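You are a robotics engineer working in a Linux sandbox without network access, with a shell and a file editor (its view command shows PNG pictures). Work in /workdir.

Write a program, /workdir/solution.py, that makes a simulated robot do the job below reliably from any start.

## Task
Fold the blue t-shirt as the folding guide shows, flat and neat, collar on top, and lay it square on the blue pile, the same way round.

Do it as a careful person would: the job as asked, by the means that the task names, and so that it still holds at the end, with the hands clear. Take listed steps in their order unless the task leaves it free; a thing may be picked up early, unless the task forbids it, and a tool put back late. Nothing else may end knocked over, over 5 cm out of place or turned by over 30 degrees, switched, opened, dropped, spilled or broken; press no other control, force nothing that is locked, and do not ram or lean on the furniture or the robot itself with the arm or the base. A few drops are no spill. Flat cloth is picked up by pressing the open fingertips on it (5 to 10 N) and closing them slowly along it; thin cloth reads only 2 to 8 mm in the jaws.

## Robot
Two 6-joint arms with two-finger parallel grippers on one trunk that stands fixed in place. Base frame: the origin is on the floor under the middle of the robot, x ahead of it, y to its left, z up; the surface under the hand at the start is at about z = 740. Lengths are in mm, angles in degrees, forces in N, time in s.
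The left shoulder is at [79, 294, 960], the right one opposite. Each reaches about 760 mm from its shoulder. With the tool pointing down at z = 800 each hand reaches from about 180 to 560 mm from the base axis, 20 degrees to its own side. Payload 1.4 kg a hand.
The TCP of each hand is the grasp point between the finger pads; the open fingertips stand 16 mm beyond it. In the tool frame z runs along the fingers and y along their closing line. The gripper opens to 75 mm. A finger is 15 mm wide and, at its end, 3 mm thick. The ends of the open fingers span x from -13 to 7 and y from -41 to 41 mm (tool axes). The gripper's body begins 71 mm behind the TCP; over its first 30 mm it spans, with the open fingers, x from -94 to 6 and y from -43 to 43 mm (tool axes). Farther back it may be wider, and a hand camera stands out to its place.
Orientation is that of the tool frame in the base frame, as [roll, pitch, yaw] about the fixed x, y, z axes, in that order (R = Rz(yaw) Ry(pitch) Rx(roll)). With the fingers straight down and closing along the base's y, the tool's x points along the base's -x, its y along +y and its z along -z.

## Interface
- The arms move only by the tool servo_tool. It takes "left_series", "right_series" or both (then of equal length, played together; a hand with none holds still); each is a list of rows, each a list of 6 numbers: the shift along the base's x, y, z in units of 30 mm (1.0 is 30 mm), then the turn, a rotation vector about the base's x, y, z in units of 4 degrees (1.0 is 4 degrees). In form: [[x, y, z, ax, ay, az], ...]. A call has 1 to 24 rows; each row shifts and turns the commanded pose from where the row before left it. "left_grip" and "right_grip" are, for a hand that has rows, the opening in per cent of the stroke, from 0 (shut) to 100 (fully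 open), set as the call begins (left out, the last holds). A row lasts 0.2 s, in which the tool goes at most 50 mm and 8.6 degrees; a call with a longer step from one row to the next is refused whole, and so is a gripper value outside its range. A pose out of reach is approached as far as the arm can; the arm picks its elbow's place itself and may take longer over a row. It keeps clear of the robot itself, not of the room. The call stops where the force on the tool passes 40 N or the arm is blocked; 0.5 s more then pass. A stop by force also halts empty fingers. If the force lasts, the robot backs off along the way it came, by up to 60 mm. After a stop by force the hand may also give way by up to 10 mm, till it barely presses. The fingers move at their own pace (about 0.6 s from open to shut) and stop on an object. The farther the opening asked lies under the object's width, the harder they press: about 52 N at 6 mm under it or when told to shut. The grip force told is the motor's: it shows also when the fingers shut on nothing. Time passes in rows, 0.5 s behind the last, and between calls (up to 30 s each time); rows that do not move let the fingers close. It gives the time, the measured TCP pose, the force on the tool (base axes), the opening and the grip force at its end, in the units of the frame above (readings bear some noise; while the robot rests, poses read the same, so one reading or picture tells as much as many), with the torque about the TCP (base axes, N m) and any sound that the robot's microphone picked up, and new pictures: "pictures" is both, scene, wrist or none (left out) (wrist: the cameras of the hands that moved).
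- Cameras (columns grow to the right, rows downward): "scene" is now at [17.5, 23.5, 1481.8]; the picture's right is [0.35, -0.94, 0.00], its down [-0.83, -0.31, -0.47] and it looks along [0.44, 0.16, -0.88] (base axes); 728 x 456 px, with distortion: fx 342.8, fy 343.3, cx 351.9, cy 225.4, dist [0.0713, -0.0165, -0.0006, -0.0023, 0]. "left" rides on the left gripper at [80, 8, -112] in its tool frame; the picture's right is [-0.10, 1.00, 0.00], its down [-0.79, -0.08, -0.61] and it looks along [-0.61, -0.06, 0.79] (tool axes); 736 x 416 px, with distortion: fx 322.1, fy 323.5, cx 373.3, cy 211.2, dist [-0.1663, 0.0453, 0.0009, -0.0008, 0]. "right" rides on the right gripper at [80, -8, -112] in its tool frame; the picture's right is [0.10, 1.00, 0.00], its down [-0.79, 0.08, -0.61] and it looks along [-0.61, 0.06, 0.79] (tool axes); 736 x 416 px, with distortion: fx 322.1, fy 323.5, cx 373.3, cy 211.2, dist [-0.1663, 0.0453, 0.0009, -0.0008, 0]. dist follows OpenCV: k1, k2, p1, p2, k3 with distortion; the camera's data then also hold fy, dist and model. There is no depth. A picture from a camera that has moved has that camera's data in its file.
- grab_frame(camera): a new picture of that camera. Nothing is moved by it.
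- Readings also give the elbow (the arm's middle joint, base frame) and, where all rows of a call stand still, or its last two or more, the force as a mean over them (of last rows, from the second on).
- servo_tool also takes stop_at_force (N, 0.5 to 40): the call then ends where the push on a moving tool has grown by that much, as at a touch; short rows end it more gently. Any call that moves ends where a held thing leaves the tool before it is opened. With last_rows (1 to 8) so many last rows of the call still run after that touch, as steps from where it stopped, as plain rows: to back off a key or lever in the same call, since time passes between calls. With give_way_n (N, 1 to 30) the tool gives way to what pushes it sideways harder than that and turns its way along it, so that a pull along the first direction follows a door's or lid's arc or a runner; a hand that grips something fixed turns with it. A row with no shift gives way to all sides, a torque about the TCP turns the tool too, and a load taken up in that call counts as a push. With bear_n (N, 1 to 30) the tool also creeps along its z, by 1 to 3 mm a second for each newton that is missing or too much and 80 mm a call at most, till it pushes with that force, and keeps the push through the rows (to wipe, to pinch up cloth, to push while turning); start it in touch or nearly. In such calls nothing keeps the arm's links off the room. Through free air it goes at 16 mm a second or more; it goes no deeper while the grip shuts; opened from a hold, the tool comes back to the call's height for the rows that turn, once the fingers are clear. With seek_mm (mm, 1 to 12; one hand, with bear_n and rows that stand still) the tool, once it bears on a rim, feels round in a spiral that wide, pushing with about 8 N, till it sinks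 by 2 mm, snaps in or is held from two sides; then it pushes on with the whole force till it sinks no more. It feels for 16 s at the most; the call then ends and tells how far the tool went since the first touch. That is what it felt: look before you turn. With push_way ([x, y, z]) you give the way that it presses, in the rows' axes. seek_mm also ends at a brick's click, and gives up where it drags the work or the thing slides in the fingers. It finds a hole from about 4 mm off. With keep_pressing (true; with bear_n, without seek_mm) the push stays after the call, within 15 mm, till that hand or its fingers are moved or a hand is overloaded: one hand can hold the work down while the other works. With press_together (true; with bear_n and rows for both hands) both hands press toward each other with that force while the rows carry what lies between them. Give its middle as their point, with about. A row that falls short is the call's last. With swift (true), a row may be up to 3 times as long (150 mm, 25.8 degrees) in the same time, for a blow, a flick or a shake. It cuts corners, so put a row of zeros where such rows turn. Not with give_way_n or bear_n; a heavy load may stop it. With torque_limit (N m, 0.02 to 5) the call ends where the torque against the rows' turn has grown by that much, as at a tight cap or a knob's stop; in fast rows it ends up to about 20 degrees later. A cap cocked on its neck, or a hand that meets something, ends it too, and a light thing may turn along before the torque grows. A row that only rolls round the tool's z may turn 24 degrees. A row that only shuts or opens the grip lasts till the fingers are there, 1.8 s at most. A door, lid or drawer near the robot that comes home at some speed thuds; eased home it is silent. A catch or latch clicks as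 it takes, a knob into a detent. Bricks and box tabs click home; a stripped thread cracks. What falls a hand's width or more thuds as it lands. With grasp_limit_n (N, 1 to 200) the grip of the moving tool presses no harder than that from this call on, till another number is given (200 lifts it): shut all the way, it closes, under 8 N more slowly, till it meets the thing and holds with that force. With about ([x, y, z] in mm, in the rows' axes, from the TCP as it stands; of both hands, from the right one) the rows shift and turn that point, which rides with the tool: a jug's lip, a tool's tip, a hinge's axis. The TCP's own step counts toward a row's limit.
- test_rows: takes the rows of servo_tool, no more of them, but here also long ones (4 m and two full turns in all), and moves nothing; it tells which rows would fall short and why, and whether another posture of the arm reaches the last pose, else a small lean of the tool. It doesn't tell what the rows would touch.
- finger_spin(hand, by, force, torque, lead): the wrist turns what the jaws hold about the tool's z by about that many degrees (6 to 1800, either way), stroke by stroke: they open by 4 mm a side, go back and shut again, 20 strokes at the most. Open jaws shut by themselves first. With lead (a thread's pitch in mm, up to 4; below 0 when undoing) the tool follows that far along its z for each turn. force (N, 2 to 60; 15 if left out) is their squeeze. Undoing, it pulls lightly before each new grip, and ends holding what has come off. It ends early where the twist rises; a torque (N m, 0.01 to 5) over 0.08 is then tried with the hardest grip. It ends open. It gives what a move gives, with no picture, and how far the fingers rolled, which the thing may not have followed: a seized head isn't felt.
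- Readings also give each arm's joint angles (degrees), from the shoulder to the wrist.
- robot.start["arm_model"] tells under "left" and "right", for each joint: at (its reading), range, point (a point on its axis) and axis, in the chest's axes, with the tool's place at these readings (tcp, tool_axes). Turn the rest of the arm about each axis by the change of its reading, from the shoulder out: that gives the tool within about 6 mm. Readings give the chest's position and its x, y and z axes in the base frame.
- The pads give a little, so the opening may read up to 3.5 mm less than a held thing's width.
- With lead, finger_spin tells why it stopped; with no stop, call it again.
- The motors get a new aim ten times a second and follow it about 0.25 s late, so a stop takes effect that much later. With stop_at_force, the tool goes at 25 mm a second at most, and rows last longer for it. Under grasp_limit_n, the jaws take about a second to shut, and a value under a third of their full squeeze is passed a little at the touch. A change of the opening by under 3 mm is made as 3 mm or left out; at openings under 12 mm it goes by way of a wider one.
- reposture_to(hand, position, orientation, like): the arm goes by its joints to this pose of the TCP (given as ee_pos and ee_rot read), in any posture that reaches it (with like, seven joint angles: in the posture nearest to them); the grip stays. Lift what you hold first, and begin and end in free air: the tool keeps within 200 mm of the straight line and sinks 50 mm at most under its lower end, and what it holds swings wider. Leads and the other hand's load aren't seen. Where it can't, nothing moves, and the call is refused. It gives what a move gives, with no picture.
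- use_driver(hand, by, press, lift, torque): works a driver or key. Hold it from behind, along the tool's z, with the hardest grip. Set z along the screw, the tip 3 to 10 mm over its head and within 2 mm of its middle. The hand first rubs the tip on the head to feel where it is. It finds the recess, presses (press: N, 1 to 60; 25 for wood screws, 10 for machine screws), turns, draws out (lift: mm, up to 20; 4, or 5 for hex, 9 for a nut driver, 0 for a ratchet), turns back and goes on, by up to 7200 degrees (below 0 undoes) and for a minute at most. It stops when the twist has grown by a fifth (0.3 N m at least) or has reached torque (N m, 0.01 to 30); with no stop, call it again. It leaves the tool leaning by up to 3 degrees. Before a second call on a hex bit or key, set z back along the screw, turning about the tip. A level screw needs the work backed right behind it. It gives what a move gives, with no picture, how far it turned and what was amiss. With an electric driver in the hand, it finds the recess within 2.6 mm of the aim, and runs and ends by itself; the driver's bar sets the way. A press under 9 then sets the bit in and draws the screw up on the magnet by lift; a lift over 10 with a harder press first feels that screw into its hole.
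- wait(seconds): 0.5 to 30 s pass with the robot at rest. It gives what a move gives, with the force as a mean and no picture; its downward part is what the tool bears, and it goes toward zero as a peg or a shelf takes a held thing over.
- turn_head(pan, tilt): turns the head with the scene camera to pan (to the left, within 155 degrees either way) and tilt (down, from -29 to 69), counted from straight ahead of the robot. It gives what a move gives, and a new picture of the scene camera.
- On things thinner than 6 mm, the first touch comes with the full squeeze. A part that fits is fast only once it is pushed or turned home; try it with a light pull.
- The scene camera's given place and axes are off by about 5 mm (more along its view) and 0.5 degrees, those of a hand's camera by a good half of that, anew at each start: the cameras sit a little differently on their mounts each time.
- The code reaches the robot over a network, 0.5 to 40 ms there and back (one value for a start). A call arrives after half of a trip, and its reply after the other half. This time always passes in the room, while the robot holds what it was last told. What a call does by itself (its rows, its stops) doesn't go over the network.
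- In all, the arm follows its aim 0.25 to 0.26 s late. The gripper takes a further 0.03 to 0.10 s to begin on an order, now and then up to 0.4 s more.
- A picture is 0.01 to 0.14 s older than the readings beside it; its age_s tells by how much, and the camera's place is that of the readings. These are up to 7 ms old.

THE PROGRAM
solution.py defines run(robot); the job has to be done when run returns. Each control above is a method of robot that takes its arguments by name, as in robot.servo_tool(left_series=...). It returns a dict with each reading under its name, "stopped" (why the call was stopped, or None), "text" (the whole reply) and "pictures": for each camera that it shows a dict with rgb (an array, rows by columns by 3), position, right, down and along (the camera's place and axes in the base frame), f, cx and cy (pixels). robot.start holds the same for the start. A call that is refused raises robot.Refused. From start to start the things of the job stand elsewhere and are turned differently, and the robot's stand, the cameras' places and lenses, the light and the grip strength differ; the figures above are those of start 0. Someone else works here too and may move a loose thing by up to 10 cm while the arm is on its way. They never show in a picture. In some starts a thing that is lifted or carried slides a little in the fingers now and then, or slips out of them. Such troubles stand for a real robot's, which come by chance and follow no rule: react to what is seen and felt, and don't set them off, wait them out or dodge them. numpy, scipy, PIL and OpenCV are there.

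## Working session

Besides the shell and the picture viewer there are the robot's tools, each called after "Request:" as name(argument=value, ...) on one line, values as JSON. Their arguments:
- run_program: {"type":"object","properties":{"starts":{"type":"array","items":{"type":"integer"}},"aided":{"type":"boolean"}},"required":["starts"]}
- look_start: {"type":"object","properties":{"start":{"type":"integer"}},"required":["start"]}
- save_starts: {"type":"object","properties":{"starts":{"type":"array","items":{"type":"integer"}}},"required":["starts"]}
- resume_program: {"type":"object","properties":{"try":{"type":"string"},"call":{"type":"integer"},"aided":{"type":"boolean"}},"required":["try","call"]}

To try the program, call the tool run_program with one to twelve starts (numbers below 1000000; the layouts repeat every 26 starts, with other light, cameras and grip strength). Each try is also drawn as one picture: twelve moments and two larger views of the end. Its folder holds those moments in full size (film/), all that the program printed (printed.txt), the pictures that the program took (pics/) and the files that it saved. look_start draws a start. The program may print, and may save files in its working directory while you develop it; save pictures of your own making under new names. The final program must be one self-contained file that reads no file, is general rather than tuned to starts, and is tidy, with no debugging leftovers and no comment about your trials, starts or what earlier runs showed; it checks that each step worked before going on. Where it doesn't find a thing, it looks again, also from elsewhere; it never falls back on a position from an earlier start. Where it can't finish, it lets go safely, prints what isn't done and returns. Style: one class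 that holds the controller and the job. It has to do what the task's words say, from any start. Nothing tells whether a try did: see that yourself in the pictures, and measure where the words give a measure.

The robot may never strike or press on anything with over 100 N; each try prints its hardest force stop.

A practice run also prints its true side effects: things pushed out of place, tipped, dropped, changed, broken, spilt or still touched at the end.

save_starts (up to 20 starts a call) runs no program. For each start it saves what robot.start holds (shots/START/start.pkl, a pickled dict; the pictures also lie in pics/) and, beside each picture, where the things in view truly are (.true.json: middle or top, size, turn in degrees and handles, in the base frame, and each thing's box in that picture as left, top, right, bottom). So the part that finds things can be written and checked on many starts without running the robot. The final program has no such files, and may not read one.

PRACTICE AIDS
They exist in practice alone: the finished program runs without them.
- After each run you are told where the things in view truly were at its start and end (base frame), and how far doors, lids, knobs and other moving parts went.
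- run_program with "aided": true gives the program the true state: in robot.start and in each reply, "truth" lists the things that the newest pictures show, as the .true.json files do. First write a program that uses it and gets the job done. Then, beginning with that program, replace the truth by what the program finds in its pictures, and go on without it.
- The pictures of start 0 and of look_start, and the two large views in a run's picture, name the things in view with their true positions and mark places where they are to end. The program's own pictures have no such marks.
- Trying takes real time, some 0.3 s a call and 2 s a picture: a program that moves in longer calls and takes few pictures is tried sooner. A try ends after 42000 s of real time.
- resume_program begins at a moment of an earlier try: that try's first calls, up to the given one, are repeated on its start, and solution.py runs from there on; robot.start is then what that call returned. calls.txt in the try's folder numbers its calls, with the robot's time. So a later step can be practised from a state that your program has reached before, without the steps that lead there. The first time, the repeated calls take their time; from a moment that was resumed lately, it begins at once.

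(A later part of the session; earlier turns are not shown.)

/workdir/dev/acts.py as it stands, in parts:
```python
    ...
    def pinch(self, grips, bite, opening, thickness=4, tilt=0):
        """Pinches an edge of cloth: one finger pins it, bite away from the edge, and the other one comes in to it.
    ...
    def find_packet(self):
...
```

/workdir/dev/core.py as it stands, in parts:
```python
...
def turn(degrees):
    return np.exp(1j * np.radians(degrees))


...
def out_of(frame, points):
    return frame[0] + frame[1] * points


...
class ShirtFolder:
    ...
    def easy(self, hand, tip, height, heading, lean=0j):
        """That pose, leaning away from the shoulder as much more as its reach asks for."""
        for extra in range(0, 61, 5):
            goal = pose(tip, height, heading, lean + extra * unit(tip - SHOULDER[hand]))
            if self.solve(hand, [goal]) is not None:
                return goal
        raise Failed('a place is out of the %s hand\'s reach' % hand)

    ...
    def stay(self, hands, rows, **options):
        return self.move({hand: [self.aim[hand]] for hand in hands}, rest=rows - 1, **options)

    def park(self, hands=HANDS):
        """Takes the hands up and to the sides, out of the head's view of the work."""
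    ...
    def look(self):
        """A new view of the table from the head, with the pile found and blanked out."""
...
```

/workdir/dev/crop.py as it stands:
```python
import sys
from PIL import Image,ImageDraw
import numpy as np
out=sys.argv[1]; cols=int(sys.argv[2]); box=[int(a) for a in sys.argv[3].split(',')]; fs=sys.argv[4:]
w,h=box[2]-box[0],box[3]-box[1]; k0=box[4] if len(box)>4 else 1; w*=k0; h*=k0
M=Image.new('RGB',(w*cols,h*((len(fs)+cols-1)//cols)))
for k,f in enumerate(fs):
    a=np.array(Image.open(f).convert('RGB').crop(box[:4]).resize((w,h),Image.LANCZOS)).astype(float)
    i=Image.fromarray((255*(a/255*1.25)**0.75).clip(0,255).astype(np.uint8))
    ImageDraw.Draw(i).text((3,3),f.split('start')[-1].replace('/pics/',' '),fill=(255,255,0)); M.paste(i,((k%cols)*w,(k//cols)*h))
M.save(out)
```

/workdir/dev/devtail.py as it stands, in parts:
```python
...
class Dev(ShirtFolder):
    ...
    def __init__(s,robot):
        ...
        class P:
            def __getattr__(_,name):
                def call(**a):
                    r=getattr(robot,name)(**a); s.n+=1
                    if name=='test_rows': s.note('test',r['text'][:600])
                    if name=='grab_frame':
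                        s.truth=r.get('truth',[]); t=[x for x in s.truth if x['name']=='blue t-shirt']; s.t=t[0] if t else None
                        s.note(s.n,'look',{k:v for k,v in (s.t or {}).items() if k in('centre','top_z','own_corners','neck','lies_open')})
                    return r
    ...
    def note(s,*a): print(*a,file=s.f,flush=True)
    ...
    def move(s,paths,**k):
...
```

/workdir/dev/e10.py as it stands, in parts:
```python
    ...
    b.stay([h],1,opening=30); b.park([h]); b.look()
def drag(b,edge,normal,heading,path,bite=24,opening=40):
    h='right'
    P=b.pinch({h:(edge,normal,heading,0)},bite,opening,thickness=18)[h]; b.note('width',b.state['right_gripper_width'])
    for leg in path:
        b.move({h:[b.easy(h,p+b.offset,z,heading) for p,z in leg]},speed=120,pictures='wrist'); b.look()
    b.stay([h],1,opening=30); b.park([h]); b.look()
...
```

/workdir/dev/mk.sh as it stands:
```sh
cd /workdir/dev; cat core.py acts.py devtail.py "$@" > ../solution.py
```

View /tmp/c.png

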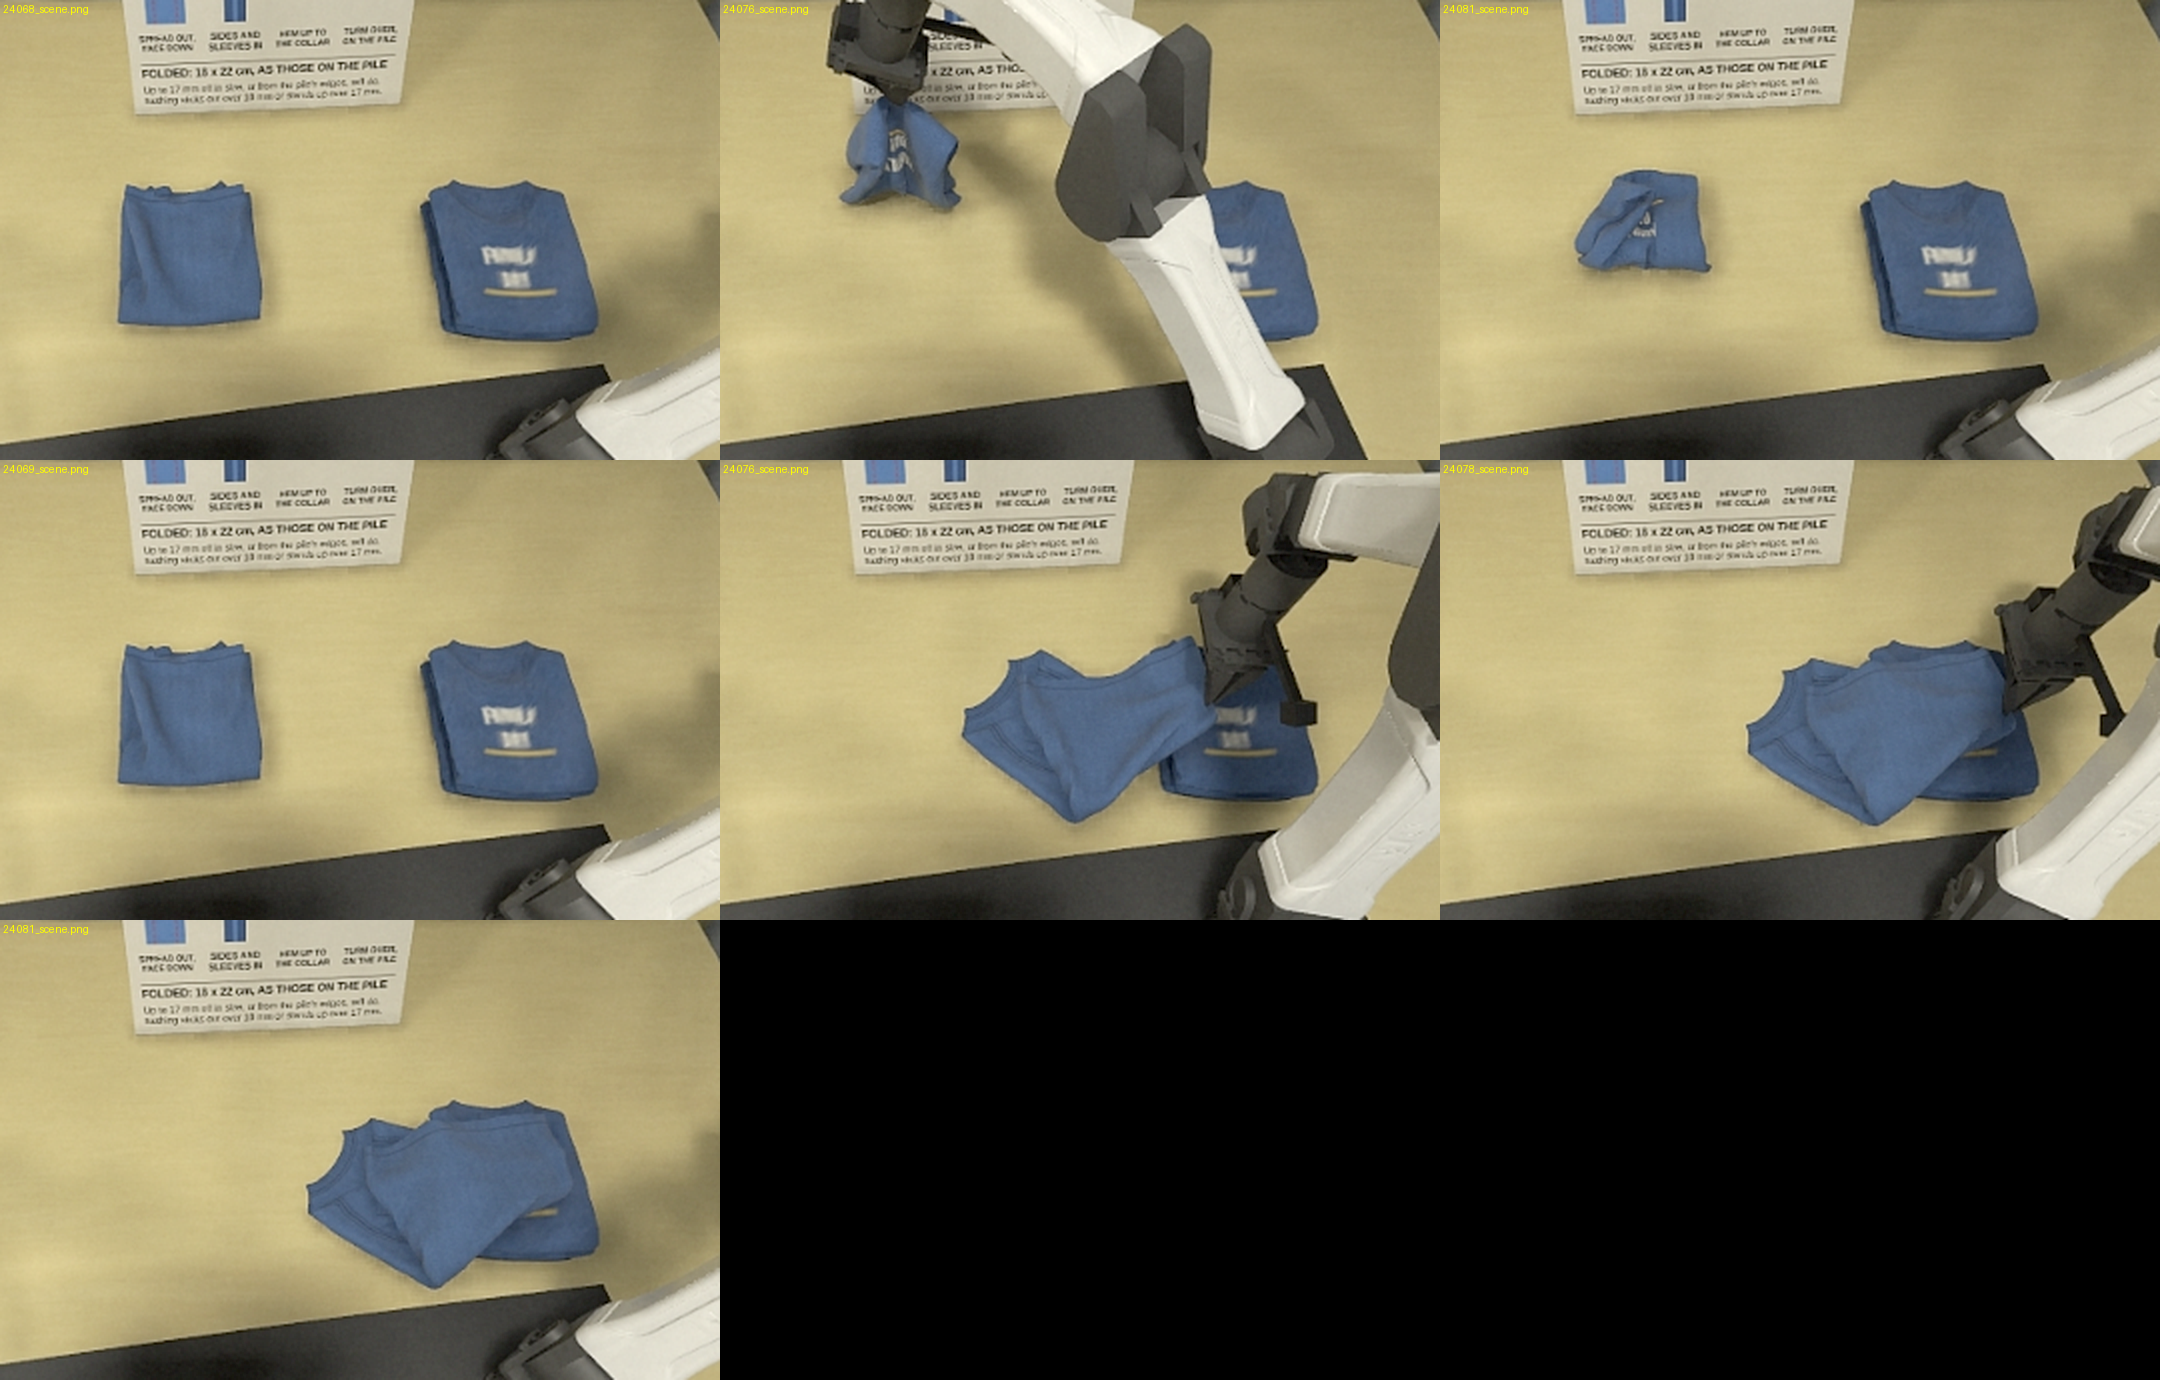

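View /tmp/b.png

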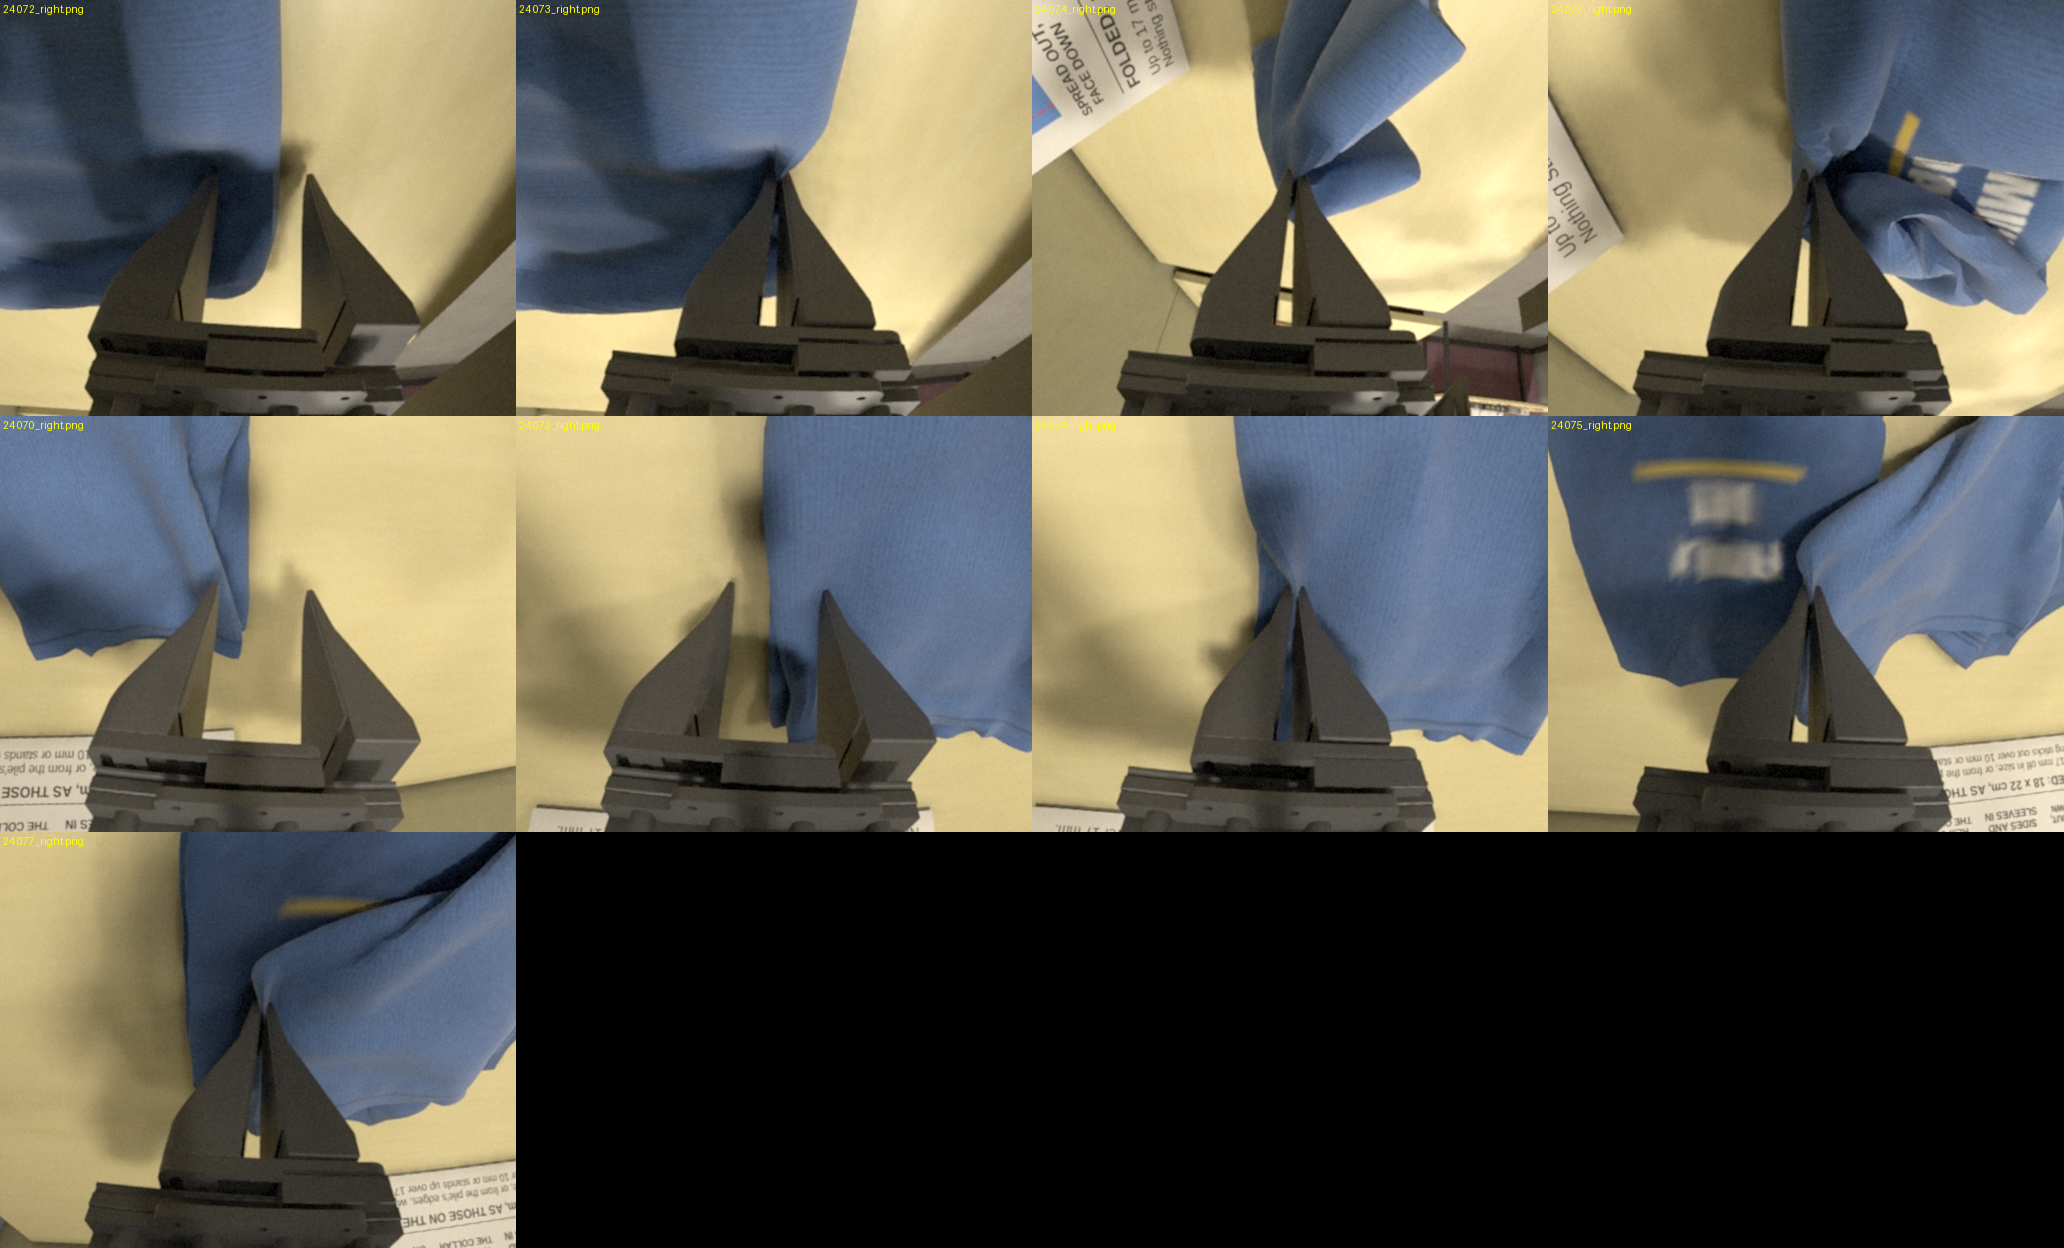

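```bash
cd /workdir; cut -c1-170 runs/020_start24/log.txt | sed -n 3,10p; cut -c1-170 runs/018_start24/log.txt | sed -n 5,9p; python3 - <<'E'
t=open('/workdir/dev/e10.py').read()
t=t[:t.index('def drag')]+'''def drag(b,edge,normal,heading,path,bite=24,opening=40,tilt=0):
    h='right'
    P=b.pinch({h:(edge,normal,heading,0)},bite,opening,thickness=18,tilt=tilt)[h]; b.note('width',b.state['right_gripper_width'])
    for leg in path:
        b.move({h:[b.easy(h,p+b.offset,z,heading,-tilt*normal) for p,z in leg]},speed=150,pictures='wrist'); b.look()
    b.stay([h],1,opening=30); b.park([h]); b.look()
def run(robot):
    b=Dev(robot); b.shirt=(223-15j,turn(-4)); b.offset=-5+6j; b.look(); b.find_packet()
    F=b.packet; U=F[1]; L,W=b.size.real,b.size.imag; k=(b.k-21)%2
    Q=b.pile; e=out_of(F,-.5j*W); bite,tilt=((32,18),(30,30))[k]
    drag(b,e,-1j*U,U,[[(e,25),(out_of(Q,-5+190j),30),(out_of(Q,-5+130j),100),(out_of(Q,-5+40j),100)],[(out_of(Q,-5-62j),80)]],bite,46,tilt)
'''
open('/workdir/dev/e10.py','w').write(t)
E
sh dev/mk.sh e10.py
```

```text
2 pinch r t 90.2 [402.4 -98.5 799.9] off [-1.2 -0.   1.9] F [-2.4, -1.6, 0.0] w 40.0  real 6 
locate {'right': (np.complex128(-6+6j), np.float64(0.9534315163586591))}
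3 pinch r t 90.9 [401.5 -98.9 784.5] off [-1.7 -0.5  2.4] F [-1.5, -0.5, 1.7] w 40.0  real 10 
4 pinch.stay r t 92.6 [401.3 -99.2 765.1] off [ -1.9  -0.8 -17. ] F [-1.1, 0.4, 2.2] w 40.0  real 32 
5 pinch r t 93.6 [402.9 -80.2 764.3] off [ -2.1  -1.7 -17.8] F [-0.7, -1.8, 4.3] w 2.8  real 48 
width 2.8
6 drag r t 97.3 [ 324.2 -375.5  858.8] off [-1.2 -0.7  2.8] F [-3.3, 0.7, -1.2] w 2.8  real 102 
7 look {'centre': [346.0, -248.0, 767.0], 'top_z': 860.0, 'own_corners': [[418.0, -344.0, 802.0], [445.0, -176.0, 757.0], [402.0, -244.0, 745.0], [343.0, -163.0, 751.0]],
3 pinch r t 91.1 [312.2   1.6 782.9] off [-2.5 -2.6  1.7] F [-1.1, -2.1, 0.2] w 40.0  real 13 
4 pinch.stay r t 92.8 [313.1   2.8 765.5] off [ -1.6  -1.4 -15.7] F [-1.0, -0.1, 4.1] w 40.0  real 49 
5 pinch r t 93.8 [331.1   1.3 764.3] off [ -3.5  -1.2 -16.9] F [-2.2, -1.0, 5.5] w 2.8  real 70 
width 2.8
6 flip r t 96.7 [515.7 -18.5 950.5] off [-3.2 -1.9  2.6] F [-5.1, -2.8, -2.1] w 2.8  real 125 
```

Request:
resume_program(try="015_start24", call=51, aided=true)

```text
start 24: the program ran to its end; ended at 102 s after 12 calls; force stops 0; side effects: none; picture: runs/021_start24/film.png
truly, at the start (base frame, mm): blue t-shirt middle [454.0, -22.0, 742.0], its own corners (two of the hem, then the upper outer ends) [[218.0, -183.0, 742.0], [227.0, 150.0, 742.0], [573.0, 227.0, 742.0], [563.0, -277.0, 743.0]], the middle of its top edge [657.0, -27.0, 742.0], 100% lying open; folded blue t-shirt middle [338.0, -425.0, 792.0], turned -98.0 degrees; folded blue t-shirt middle [340.0, -433.0, 771.0], turned -97.0 degrees; folded blue t-shirt middle [346.0, -430.0, 750.0], turned -100.0 degrees; folding guide middle [756.0, -175.0, 873.0], turned -95.0 degrees
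truly, at the end (base frame, mm): blue t-shirt middle [330.0, -393.0, 804.0], its own corners (two of the hem, then the upper outer ends) [[414.0, -445.0, 804.0], [450.0, -378.0, 789.0], [340.0, -444.0, 808.0], [362.0, -353.0, 801.0]], the middle of its top edge [435.0, -402.0, 804.0], 24% lying open; folded blue t-shirt middle [334.0, -459.0, 792.0], turned -98.0 degrees; folded blue t-shirt middle [340.0, -434.0, 771.0], turned -97.0 degrees; folded blue t-shirt middle [346.0, -430.0, 750.0], turned -100.0 degrees
```

Request:
resume_program(try="015_start24", call=51, aided=true)

```text
start 24: the program ran to its end; ended at 103 s after 12 calls; force stops 0; side effects: none; picture: runs/022_start24/film.png
truly, at the start (base frame, mm): blue t-shirt middle [454.0, -22.0, 742.0], its own corners (two of the hem, then the upper outer ends) [[218.0, -183.0, 742.0], [227.0, 150.0, 742.0], [573.0, 227.0, 742.0], [563.0, -277.0, 743.0]], the middle of its top edge [657.0, -27.0, 742.0], 100% lying open; folded blue t-shirt middle [338.0, -425.0, 792.0], turned -98.0 degrees; folded blue t-shirt middle [340.0, -433.0, 771.0], turned -97.0 degrees; folded blue t-shirt middle [346.0, -430.0, 750.0], turned -100.0 degrees; folding guide middle [756.0, -175.0, 873.0], turned -95.0 degrees
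truly, at the end (base frame, mm): blue t-shirt middle [333.0, -389.0, 802.0], its own corners (two of the hem, then the upper outer ends) [[419.0, -433.0, 808.0], [453.0, -372.0, 785.0], [343.0, -439.0, 808.0], [366.0, -349.0, 797.0]], the middle of its top edge [441.0, -399.0, 804.0], 25% lying open; folded blue t-shirt middle [336.0, -458.0, 792.0], turned -95.0 degrees; folded blue t-shirt middle [340.0, -434.0, 771.0], turned -97.0 degrees; folded blue t-shirt middle [346.0, -430.0, 750.0], turned -100.0 degrees
```

```bash
cd /workdir; for k in 21 22; do grep -E "width|!|pinch|stopped" runs/0${k}_start24/log.txt | cut -c1-170; done; python3 dev/crop.py /tmp/c.png 3 300,130,600,330,2 $(for k in 21 22; do ls runs/0${k}_start24/pics/*_scene.png | tail -3; done);python3 dev/crop.py /tmp/b.png 4 150,0,586,416,1 $(for k in 21 22; do ls runs/0${k}_start24/pics/*_right.png | tail -4; done); python3 -c "
from PIL import Image
a,b=Image.open('/tmp/c.png'),Image.open('/tmp/b.png'); M=Image.new('RGB',(max(a.width,b.width),a.height+b.height)); M.paste(a,(0,0)); M.paste(b,(0,a.height)); M.save('/tmp/a.png')"
```

```text
2 pinch r t 90.3 [ 402.8 -100.5  798.9] off [-0.8 -2.1  1.7] F [0.4, 0.5, 1.4] w 46.0  real 8 
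3 pinch r t 91.1 [ 402.7 -100.2  783.6] off [-1.3 -0.9  2.1] F [0.6, -0.2, 1.3] w 46.0  real 9 
4 pinch.stay r t 92.8 [ 403.  -100.7  763.5] off [ -1.   -1.4 -18. ] F [-0.6, -0.8, 0.8] w 46.0  real 42 
5 pinch r t 94.2 [404.4 -78.3 763.4] off [ -1.6  -1.9 -18.1] F [-2.2, -2.3, 4.2] w 4.8  real 89 
width 4.8
2 pinch r t 90.6 [ 402.8 -103.7  798.3] off [-0.4 -0.3  2.4] F [0.2, 0.4, 2.1] w 46.0  real 9 
3 pinch r t 91.3 [ 401.7 -108.3  781.7] off [-0.7  0.   2.3] F [1.0, 0.3, 1.0] w 46.0  real 10 
4 pinch.stay r t 93.0 [ 400.7 -108.   762.5] off [ -1.7   0.3 -16.9] F [-2.2, -0.9, 3.3] w 45.8  real 37 
5 pinch r t 94.0 [401.7 -84.6 762.3] off [ -2.7   0.8 -17.1] F [-2.5, -2.1, 3.6] w 2.5  real 65 
width 2.5
```

View /tmp/a.png

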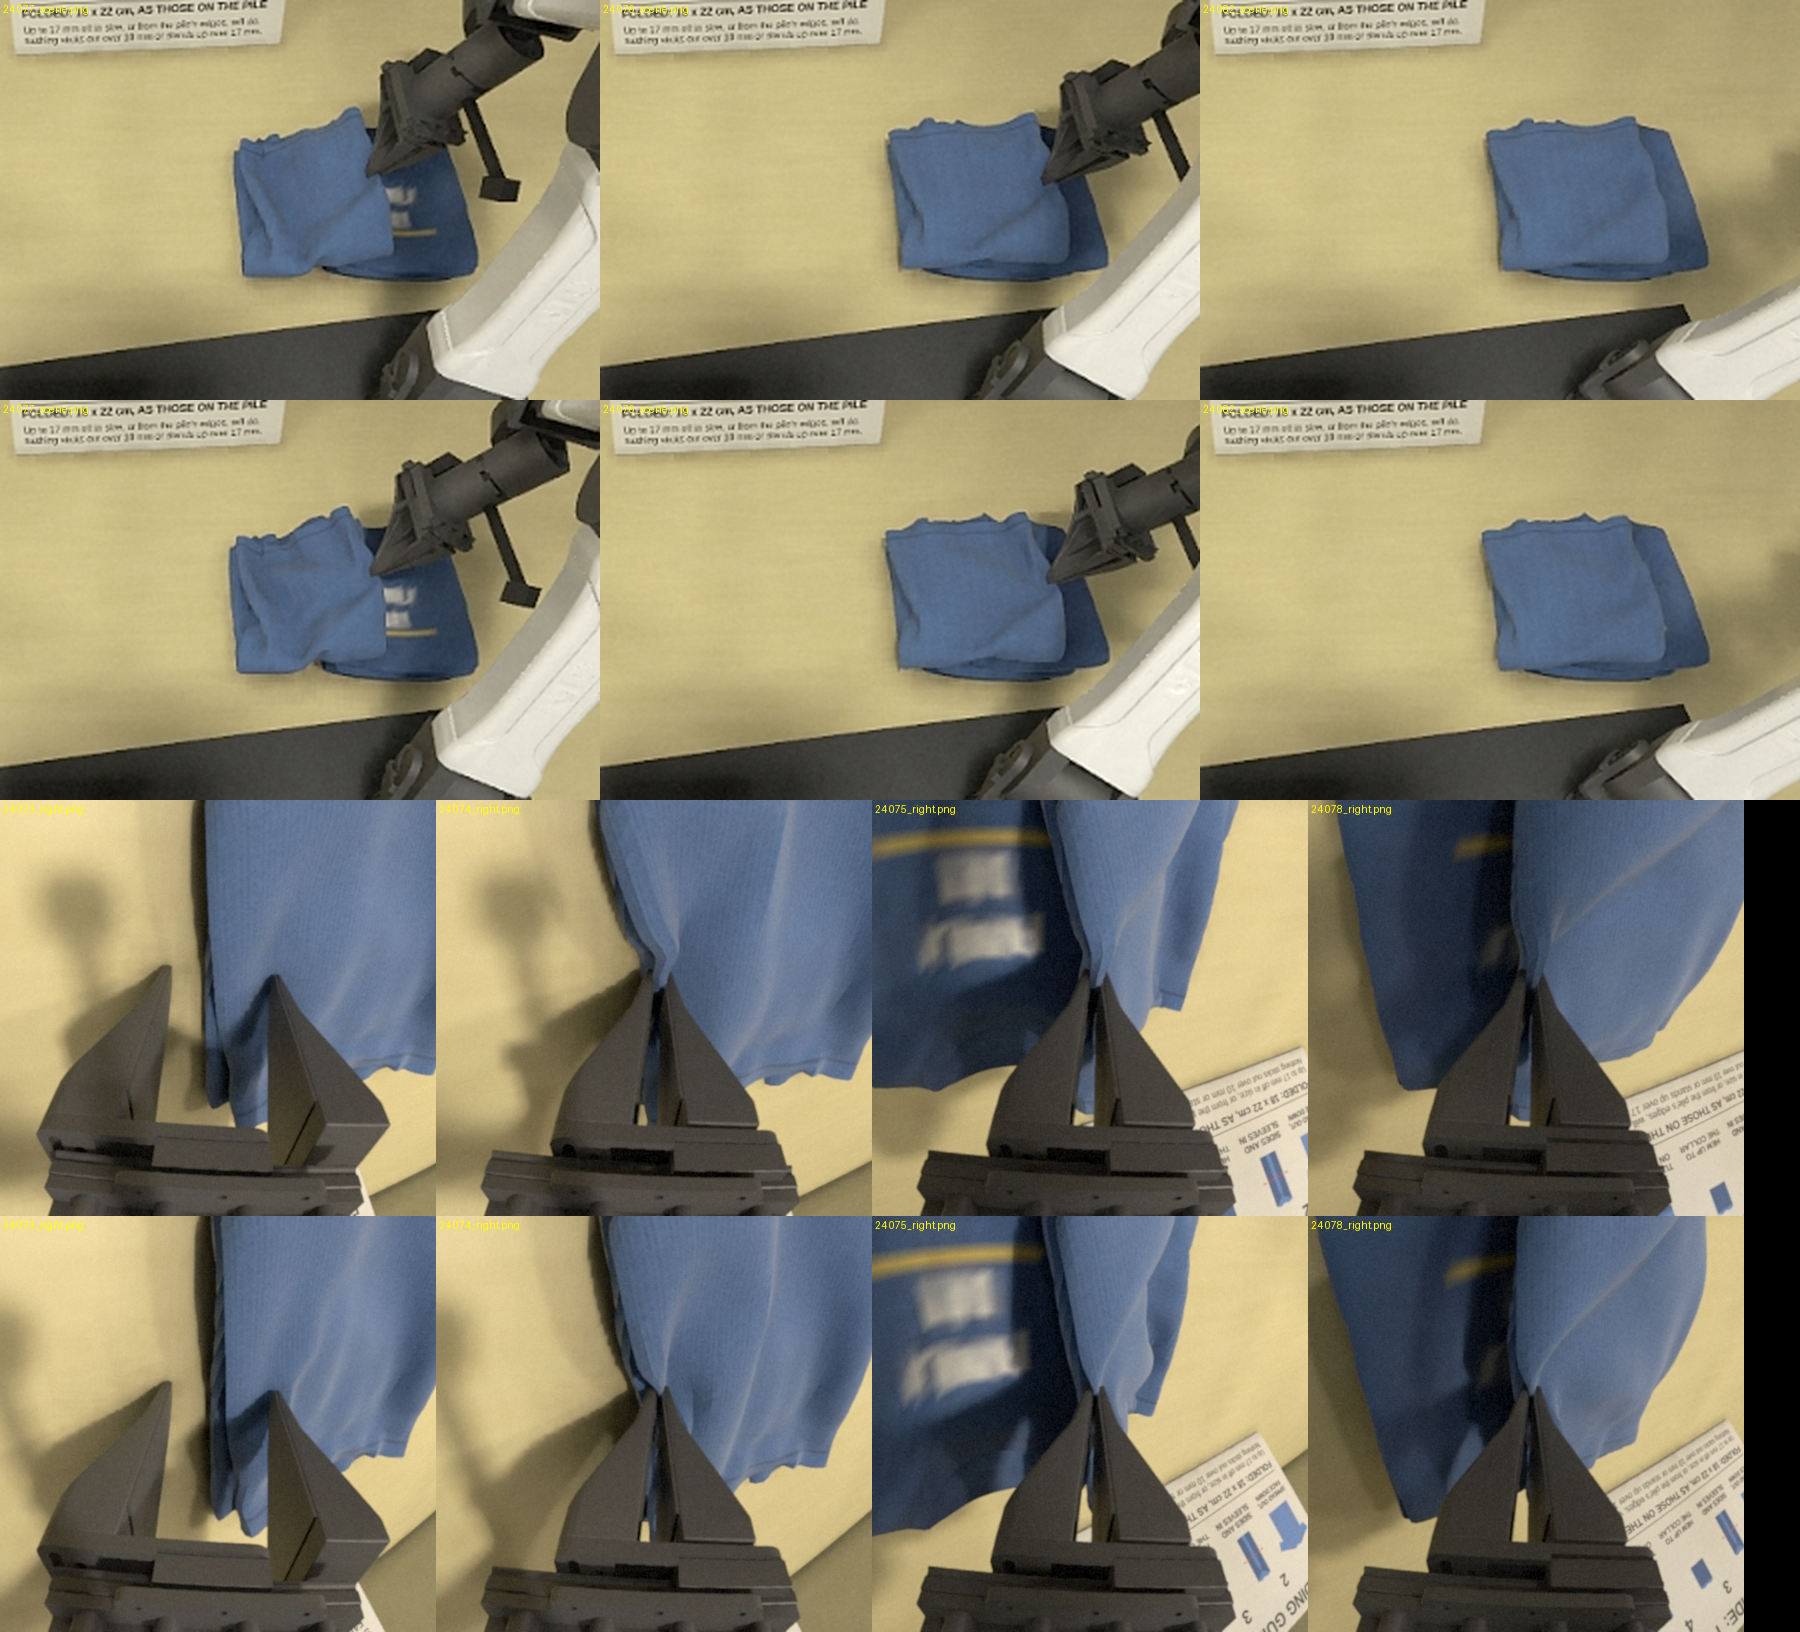

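```bash
cd /workdir; python3 - <<'E'
t=open('/workdir/dev/devtail.py').read()
t=t.replace("""'neck','lies_open')})""","""'neck','lies_open')},'PILE',[(x['centre'][:2],x.get('turn_deg',x.get('turn'))) for x in s.truth if x['name'].startswith('folded')][:1])""")
open('/workdir/dev/devtail.py','w').write(t)
t=open('/workdir/dev/e10.py').read()
t=t[:t.index('def run')]+'''def run(robot):
    b=Dev(robot); b.shirt=(223-15j,turn(-4)); b.offset=-5+6j; b.look(); b.find_packet(); b.pics='none'
    F=b.packet; U=F[1]; L,W=b.size.real,b.size.imag; k=(b.k-23)%2; print(b.truth)
    Q=b.pile; e=out_of(F,-.5j*W); H,v1=((140,-51),(175,-25))[k]
    q=lambda v,z:(out_of(Q,-5+1j*v),z)
    drag(b,e,-1j*U,U,[[(e,25),q(220,30),q(120,H),q(60,H)],[q(10,H)],[q(v1,H)],[q(-75,(H+80)/2-5),q(-88,80)]],32,46,18)
'''
open('/workdir/dev/e10.py','w').write(t)
E
sh dev/mk.sh e10.py; cat shots/24/pics/000_scene.true.json | head -c 1200
```

```text
{"time_s": 0.0, "things": [{"name": "blue t-shirt", "centre": [454.0, -22.0, 742.0], "corners": [[227.0, 150.0, 742.0], [218.0, -183.0, 742.0], [563.0, -277.0, 743.0], [573.0, 227.0, 742.0]], "top_z": 750.0, "own_corners": [[218.0, -183.0, 742.0], [227.0, 150.0, 742.0], [573.0, 227.0, 742.0], [563.0, -277.0, 743.0]], "lies_open": 1.0, "neck": [657.0, -27.0, 742.0], "box": [288, 123, 441, 265]}, {"name": "folded blue t-shirt", "centre": [338.0, -425.0, 792.0], "size": [189.0, 229.0, 21.0], "yaw": -98.0, "tilt": 0, "foot_top_z": [782.0, 802.0], "box": [479, 172, 559, 255]}, {"name": "folded blue t-shirt", "centre": [340.0, -433.0, 771.0], "size": [189.0, 229.0, 21.0], "yaw": -97.0, "tilt": 0, "foot_top_z": [758.0, 783.0], "box": [477, 190, 545, 259]}, {"name": "folded blue t-shirt", "centre": [346.0, -430.0, 750.0], "size": [189.0, 229.0, 21.0], "yaw": -100.0, "tilt":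 0, "foot_top_z": [738.0, 762.0], "box": [473, 182, 542, 259]}, {"name": "folding guide", "centre": [756.0, -175.0, 873.0], "size": [420.0, 193.0, 265.0], "yaw": -95.0, "tilt": 0, "foot_top_z": [740.0, 1005.0], "box": [329, -7, 504, 127]}]}
```

Request:
resume_program(try="015_start24", call=51, aided=true)

```text
start 24: the program ran to its end; ended at 103 s after 16 calls; force stops 0; side effects: none; picture: runs/023_start24/film.png
truly, at the start (base frame, mm): blue t-shirt middle [454.0, -22.0, 742.0], its own corners (two of the hem, then the upper outer ends) [[218.0, -183.0, 742.0], [227.0, 150.0, 742.0], [573.0, 227.0, 742.0], [563.0, -277.0, 743.0]], the middle of its top edge [657.0, -27.0, 742.0], 100% lying open; folded blue t-shirt middle [338.0, -425.0, 792.0], turned -98.0 degrees; folded blue t-shirt middle [340.0, -433.0, 771.0], turned -97.0 degrees; folded blue t-shirt middle [346.0, -430.0, 750.0], turned -100.0 degrees; folding guide middle [756.0, -175.0, 873.0], turned -95.0 degrees
truly, at the end (base frame, mm): blue t-shirt middle [322.0, -419.0, 813.0], its own corners (two of the hem, then the upper outer ends) [[413.0, -463.0, 823.0], [443.0, -386.0, 804.0], [335.0, -469.0, 807.0], [351.0, -379.0, 813.0]], the middle of its top edge [429.0, -418.0, 806.0], 26% lying open; folded blue t-shirt middle [336.0, -440.0, 792.0], turned -96.0 degrees; folded blue t-shirt middle [340.0, -434.0, 771.0], turned -97.0 degrees; folded blue t-shirt middle [346.0, -430.0, 750.0], turned -100.0 degrees
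[{'name': 'blue t-shirt', 'centre': [404.0, -14.0, 751.0], 'corners': [[320.0, 89.0, 749.0], [301.0, -97.0, 748.0], [502.0, -109.0, 743.0], [519.0, 62.0, 764.0]], 'top_z': 784.0, 'own_corners': [[501.0, -47.0, 744.0], [525.0, 12.0, 745.0], [418.0, -68.0, 745.0], [436.0, 30.0, 749.0]], 'lies_open': 0.27, 'neck': [514.0, -22.0, 742.0]}, {'name': 'folded blue t-shirt', 'centre': [338.0, -425.0, 792.0], 'size': [189.0, 229.0, 21.0], 'yaw': -98.0, 'tilt': 0, 'foot_top_z': [782.0, 802.0]}, {'name': 'folded blue t-shirt', 'centre': [340.0, -433.0, 771.0], 'size': [189.0, 229.0, 21.0], 'yaw': -97.0, 'tilt': 0, 'foot_top_z': [758.0, 783.0]}, {'name': 'folded blue t-shirt', 'centre': [346.0, -430.0, 750.0], 'size': [189.0, 229.0, 21.0], 'yaw': -100.0, 'tilt': 0, 'foot_top_z': [738.0, 762.0]}]
```

Request:
resume_program(try="015_start24", call=51, aided=true)

```text
start 24: the program ran to its end; ended at 104 s after 16 calls; force stops 0; side effects: none; picture: runs/024_start24/film.png
truly, at the start (base frame, mm): blue t-shirt middle [454.0, -22.0, 742.0], its own corners (two of the hem, then the upper outer ends) [[218.0, -183.0, 742.0], [227.0, 150.0, 742.0], [573.0, 227.0, 742.0], [563.0, -277.0, 743.0]], the middle of its top edge [657.0, -27.0, 742.0], 100% lying open; folded blue t-shirt middle [338.0, -425.0, 792.0], turned -98.0 degrees; folded blue t-shirt middle [340.0, -433.0, 771.0], turned -97.0 degrees; folded blue t-shirt middle [346.0, -430.0, 750.0], turned -100.0 degrees; folding guide middle [756.0, -175.0, 873.0], turned -95.0 degrees
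truly, at the end (base frame, mm): blue t-shirt middle [325.0, -419.0, 813.0], its own corners (two of the hem, then the upper outer ends) [[411.0, -471.0, 813.0], [451.0, -367.0, 807.0], [346.0, -461.0, 808.0], [351.0, -382.0, 817.0]], the middle of its top edge [429.0, -427.0, 804.0], 29% lying open; folded blue t-shirt middle [337.0, -432.0, 792.0], turned -100.0 degrees; folded blue t-shirt middle [340.0, -434.0, 771.0], turned -97.0 degrees; folded blue t-shirt middle [346.0, -430.0, 750.0], turned -100.0 degrees
[{'name': 'blue t-shirt', 'centre': [404.0, -14.0, 751.0], 'corners': [[320.0, 89.0, 749.0], [301.0, -97.0, 748.0], [502.0, -109.0, 743.0], [519.0, 62.0, 764.0]], 'top_z': 784.0, 'own_corners': [[501.0, -47.0, 744.0], [525.0, 12.0, 745.0], [418.0, -68.0, 745.0], [436.0, 30.0, 749.0]], 'lies_open': 0.27, 'neck': [514.0, -22.0, 742.0]}, {'name': 'folded blue t-shirt', 'centre': [338.0, -425.0, 792.0], 'size': [189.0, 229.0, 21.0], 'yaw': -98.0, 'tilt': 0, 'foot_top_z': [782.0, 802.0]}, {'name': 'folded blue t-shirt', 'centre': [340.0, -433.0, 771.0], 'size': [189.0, 229.0, 21.0], 'yaw': -97.0, 'tilt': 0, 'foot_top_z': [758.0, 783.0]}, {'name': 'folded blue t-shirt', 'centre': [346.0, -430.0, 750.0], 'size': [189.0, 229.0, 21.0], 'yaw': -100.0, 'tilt': 0, 'foot_top_z': [738.0, 762.0]}]
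```

```bash
cd /workdir; for k in 23 24; do grep -E "width|!|look|stopped" runs/0${k}_start24/log.txt | sed 's/.own_corn.*PILE/PILE/' | cut -c1-170; done; python3 dev/crop.py /tmp/a.png 5 380,130,580,330,2 $(for k in 23 24; do ls runs/0${k}_start24/pics/*_scene.png | tail -5; done)
```

```text
1 look {'centre': [404.0, -14.0, 751.0], 'top_z': 784.0, PILE [([338.0, -425.0], None)]
width 5.5
7 look {'centre': [334.0, -327.0, 809.0], 'top_z': 904.0, PILE [([338.0, -425.0], None)]
9 look {'centre': [331.0, -353.0, 819.0], 'top_z': 904.0, PILE [([338.0, -425.0], None)]
11 look {'centre': [324.0, -401.0, 833.0], 'top_z': 903.0, PILE [([336.0, -440.0], None)]
13 look {'centre': [322.0, -420.0, 814.0], 'top_z': 849.0, PILE [([336.0, -440.0], None)]
16 look {'centre': [322.0, -419.0, 813.0], 'top_z': 840.0, PILE [([336.0, -440.0], None)]
1 look {'centre': [404.0, -14.0, 751.0], 'top_z': 784.0, PILE [([338.0, -425.0], None)]
width 5.2
7 look {'centre': [336.0, -337.0, 834.0], 'top_z': 939.0, PILE [([338.0, -425.0], None)]
9 look {'centre': [333.0, -362.0, 842.0], 'top_z': 938.0, PILE [([338.0, -425.0], None)]
11 look {'centre': [331.0, -386.0, 850.0], 'top_z': 938.0, PILE [([337.0, -432.0], None)]
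13 look {'centre': [325.0, -420.0, 814.0], 'top_z': 847.0, PILE [([337.0, -432.0], None)]
16 look {'centre': [325.0, -419.0, 813.0], 'top_z': 841.0, PILE [([337.0, -432.0], None)]
```

View /tmp/a.png

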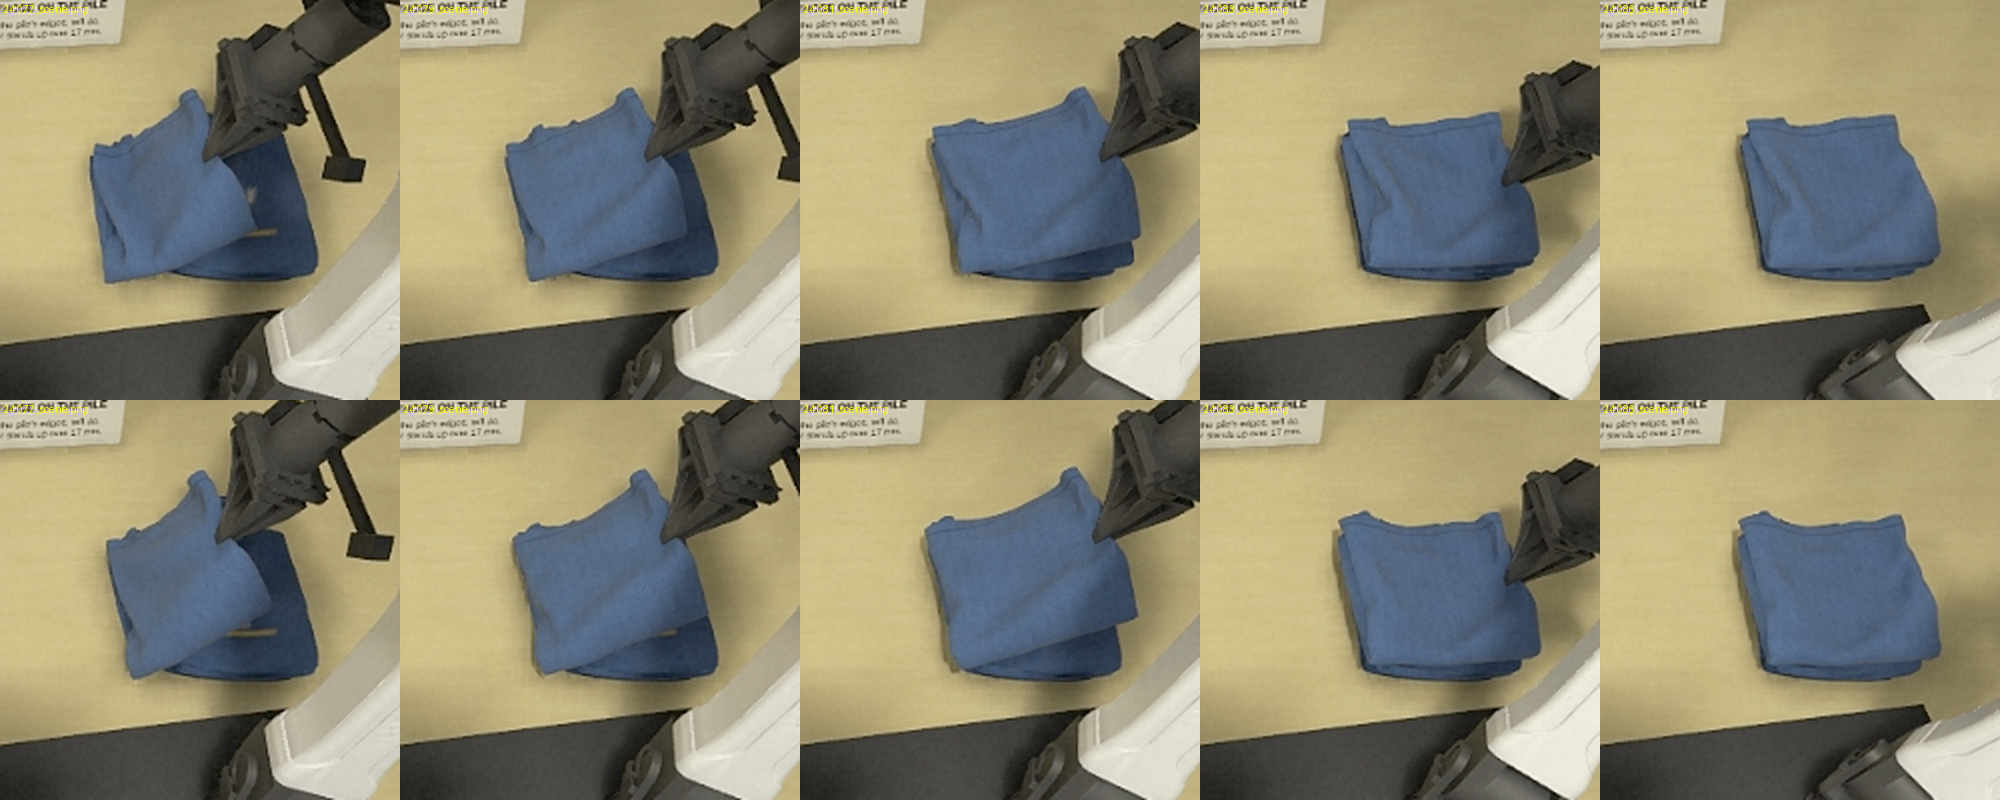

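```bash
cd /workdir; python3 - <<'E'
t=open('/workdir/dev/devtail.py').read()
t=t.replace("x.get('turn_deg',x.get('turn'))","x['yaw']")
open('/workdir/dev/devtail.py','w').write(t)
open('/workdir/dev/e11.py','w').write('''def carry(b,edge,normal,heading,path,bite=32,opening=46,tilt=18,pitch=0,h='right'):
    P=b.pinch({h:(edge,normal,heading,pitch)},bite,opening,thickness=18,tilt=tilt)[h]; b.note('width',b.state[h+'_gripper_width'])
    for leg in path:
        b.move({h:[b.easy(h,p+b.offset,z,hd,(pitch+1j*t)*hd) for p,z,hd,t in leg]},speed=150,pictures='wrist'); b.look()
    b.stay([h],1,opening=30); b.park([h]); b.look()
def run(robot):
    b=Dev(robot); b.shirt=(223-15j,turn(-4)); b.offset=-5+6j; b.look(); b.find_packet(); b.pics='none'
    F=b.packet; U=F[1]; L,W=b.size.real,b.size.imag; k=(b.k-25)%2
    Q=b.pile; e=out_of(F,-.5j*W)
    q=lambda v,z,t:(out_of(Q,0+1j*v),z,Q[1],t); f=lambda v,z,t:(out_of(F,1j*v),z,U,t)
    if k==0: path=[[f(-60,30,18),f(-50,110,15),f(-20,165,8)],[f(10,180,0)],[f(70,160,-5),f(130,105,-10)],[f(175,45,-12),f(185,28,-12)]]
    if k==1: path=[[f(-60,30,18),f(-50,110,15),f(-20,180,8),f(-20,255,5)],[q(-92,255,0)],[q(-85,235,0),q(-20,210,-5),q(40,160,-12)],[q(78,100,-18),q(86,82,-18)]]
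    carry(b,e,-1j*U,U,path,pitch=(0,15)[k])
''')
E
sh dev/mk.sh e11.py
```

```text
(no output)
```

Request:
resume_program(try="015_start24", call=51, aided=true)

```text
start 24: the program ran to its end; ended at 107 s after 17 calls; force stops 0; side effects: none; picture: runs/025_start24/film.png
truly, at the start (base frame, mm): blue t-shirt middle [454.0, -22.0, 742.0], its own corners (two of the hem, then the upper outer ends) [[218.0, -183.0, 742.0], [227.0, 150.0, 742.0], [573.0, 227.0, 742.0], [563.0, -277.0, 743.0]], the middle of its top edge [657.0, -27.0, 742.0], 100% lying open; folded blue t-shirt middle [338.0, -425.0, 792.0], turned -98.0 degrees; folded blue t-shirt middle [340.0, -433.0, 771.0], turned -97.0 degrees; folded blue t-shirt middle [346.0, -430.0, 750.0], turned -100.0 degrees; folding guide middle [756.0, -175.0, 873.0], turned -95.0 degrees
truly, at the end (base frame, mm): blue t-shirt middle [423.0, 38.0, 756.0], its own corners (two of the hem, then the upper outer ends) [[465.0, 81.0, 753.0], [524.0, 11.0, 745.0], [432.0, -52.0, 765.0], [438.0, 36.0, 750.0]], the middle of its top edge [514.0, -22.0, 742.0], 26% lying open; folded blue t-shirt middle [338.0, -425.0, 792.0], turned -98.0 degrees; folded blue t-shirt middle [340.0, -433.0, 771.0], turned -97.0 degrees; folded blue t-shirt middle [346.0, -430.0, 750.0], turned -100.0 degrees
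```

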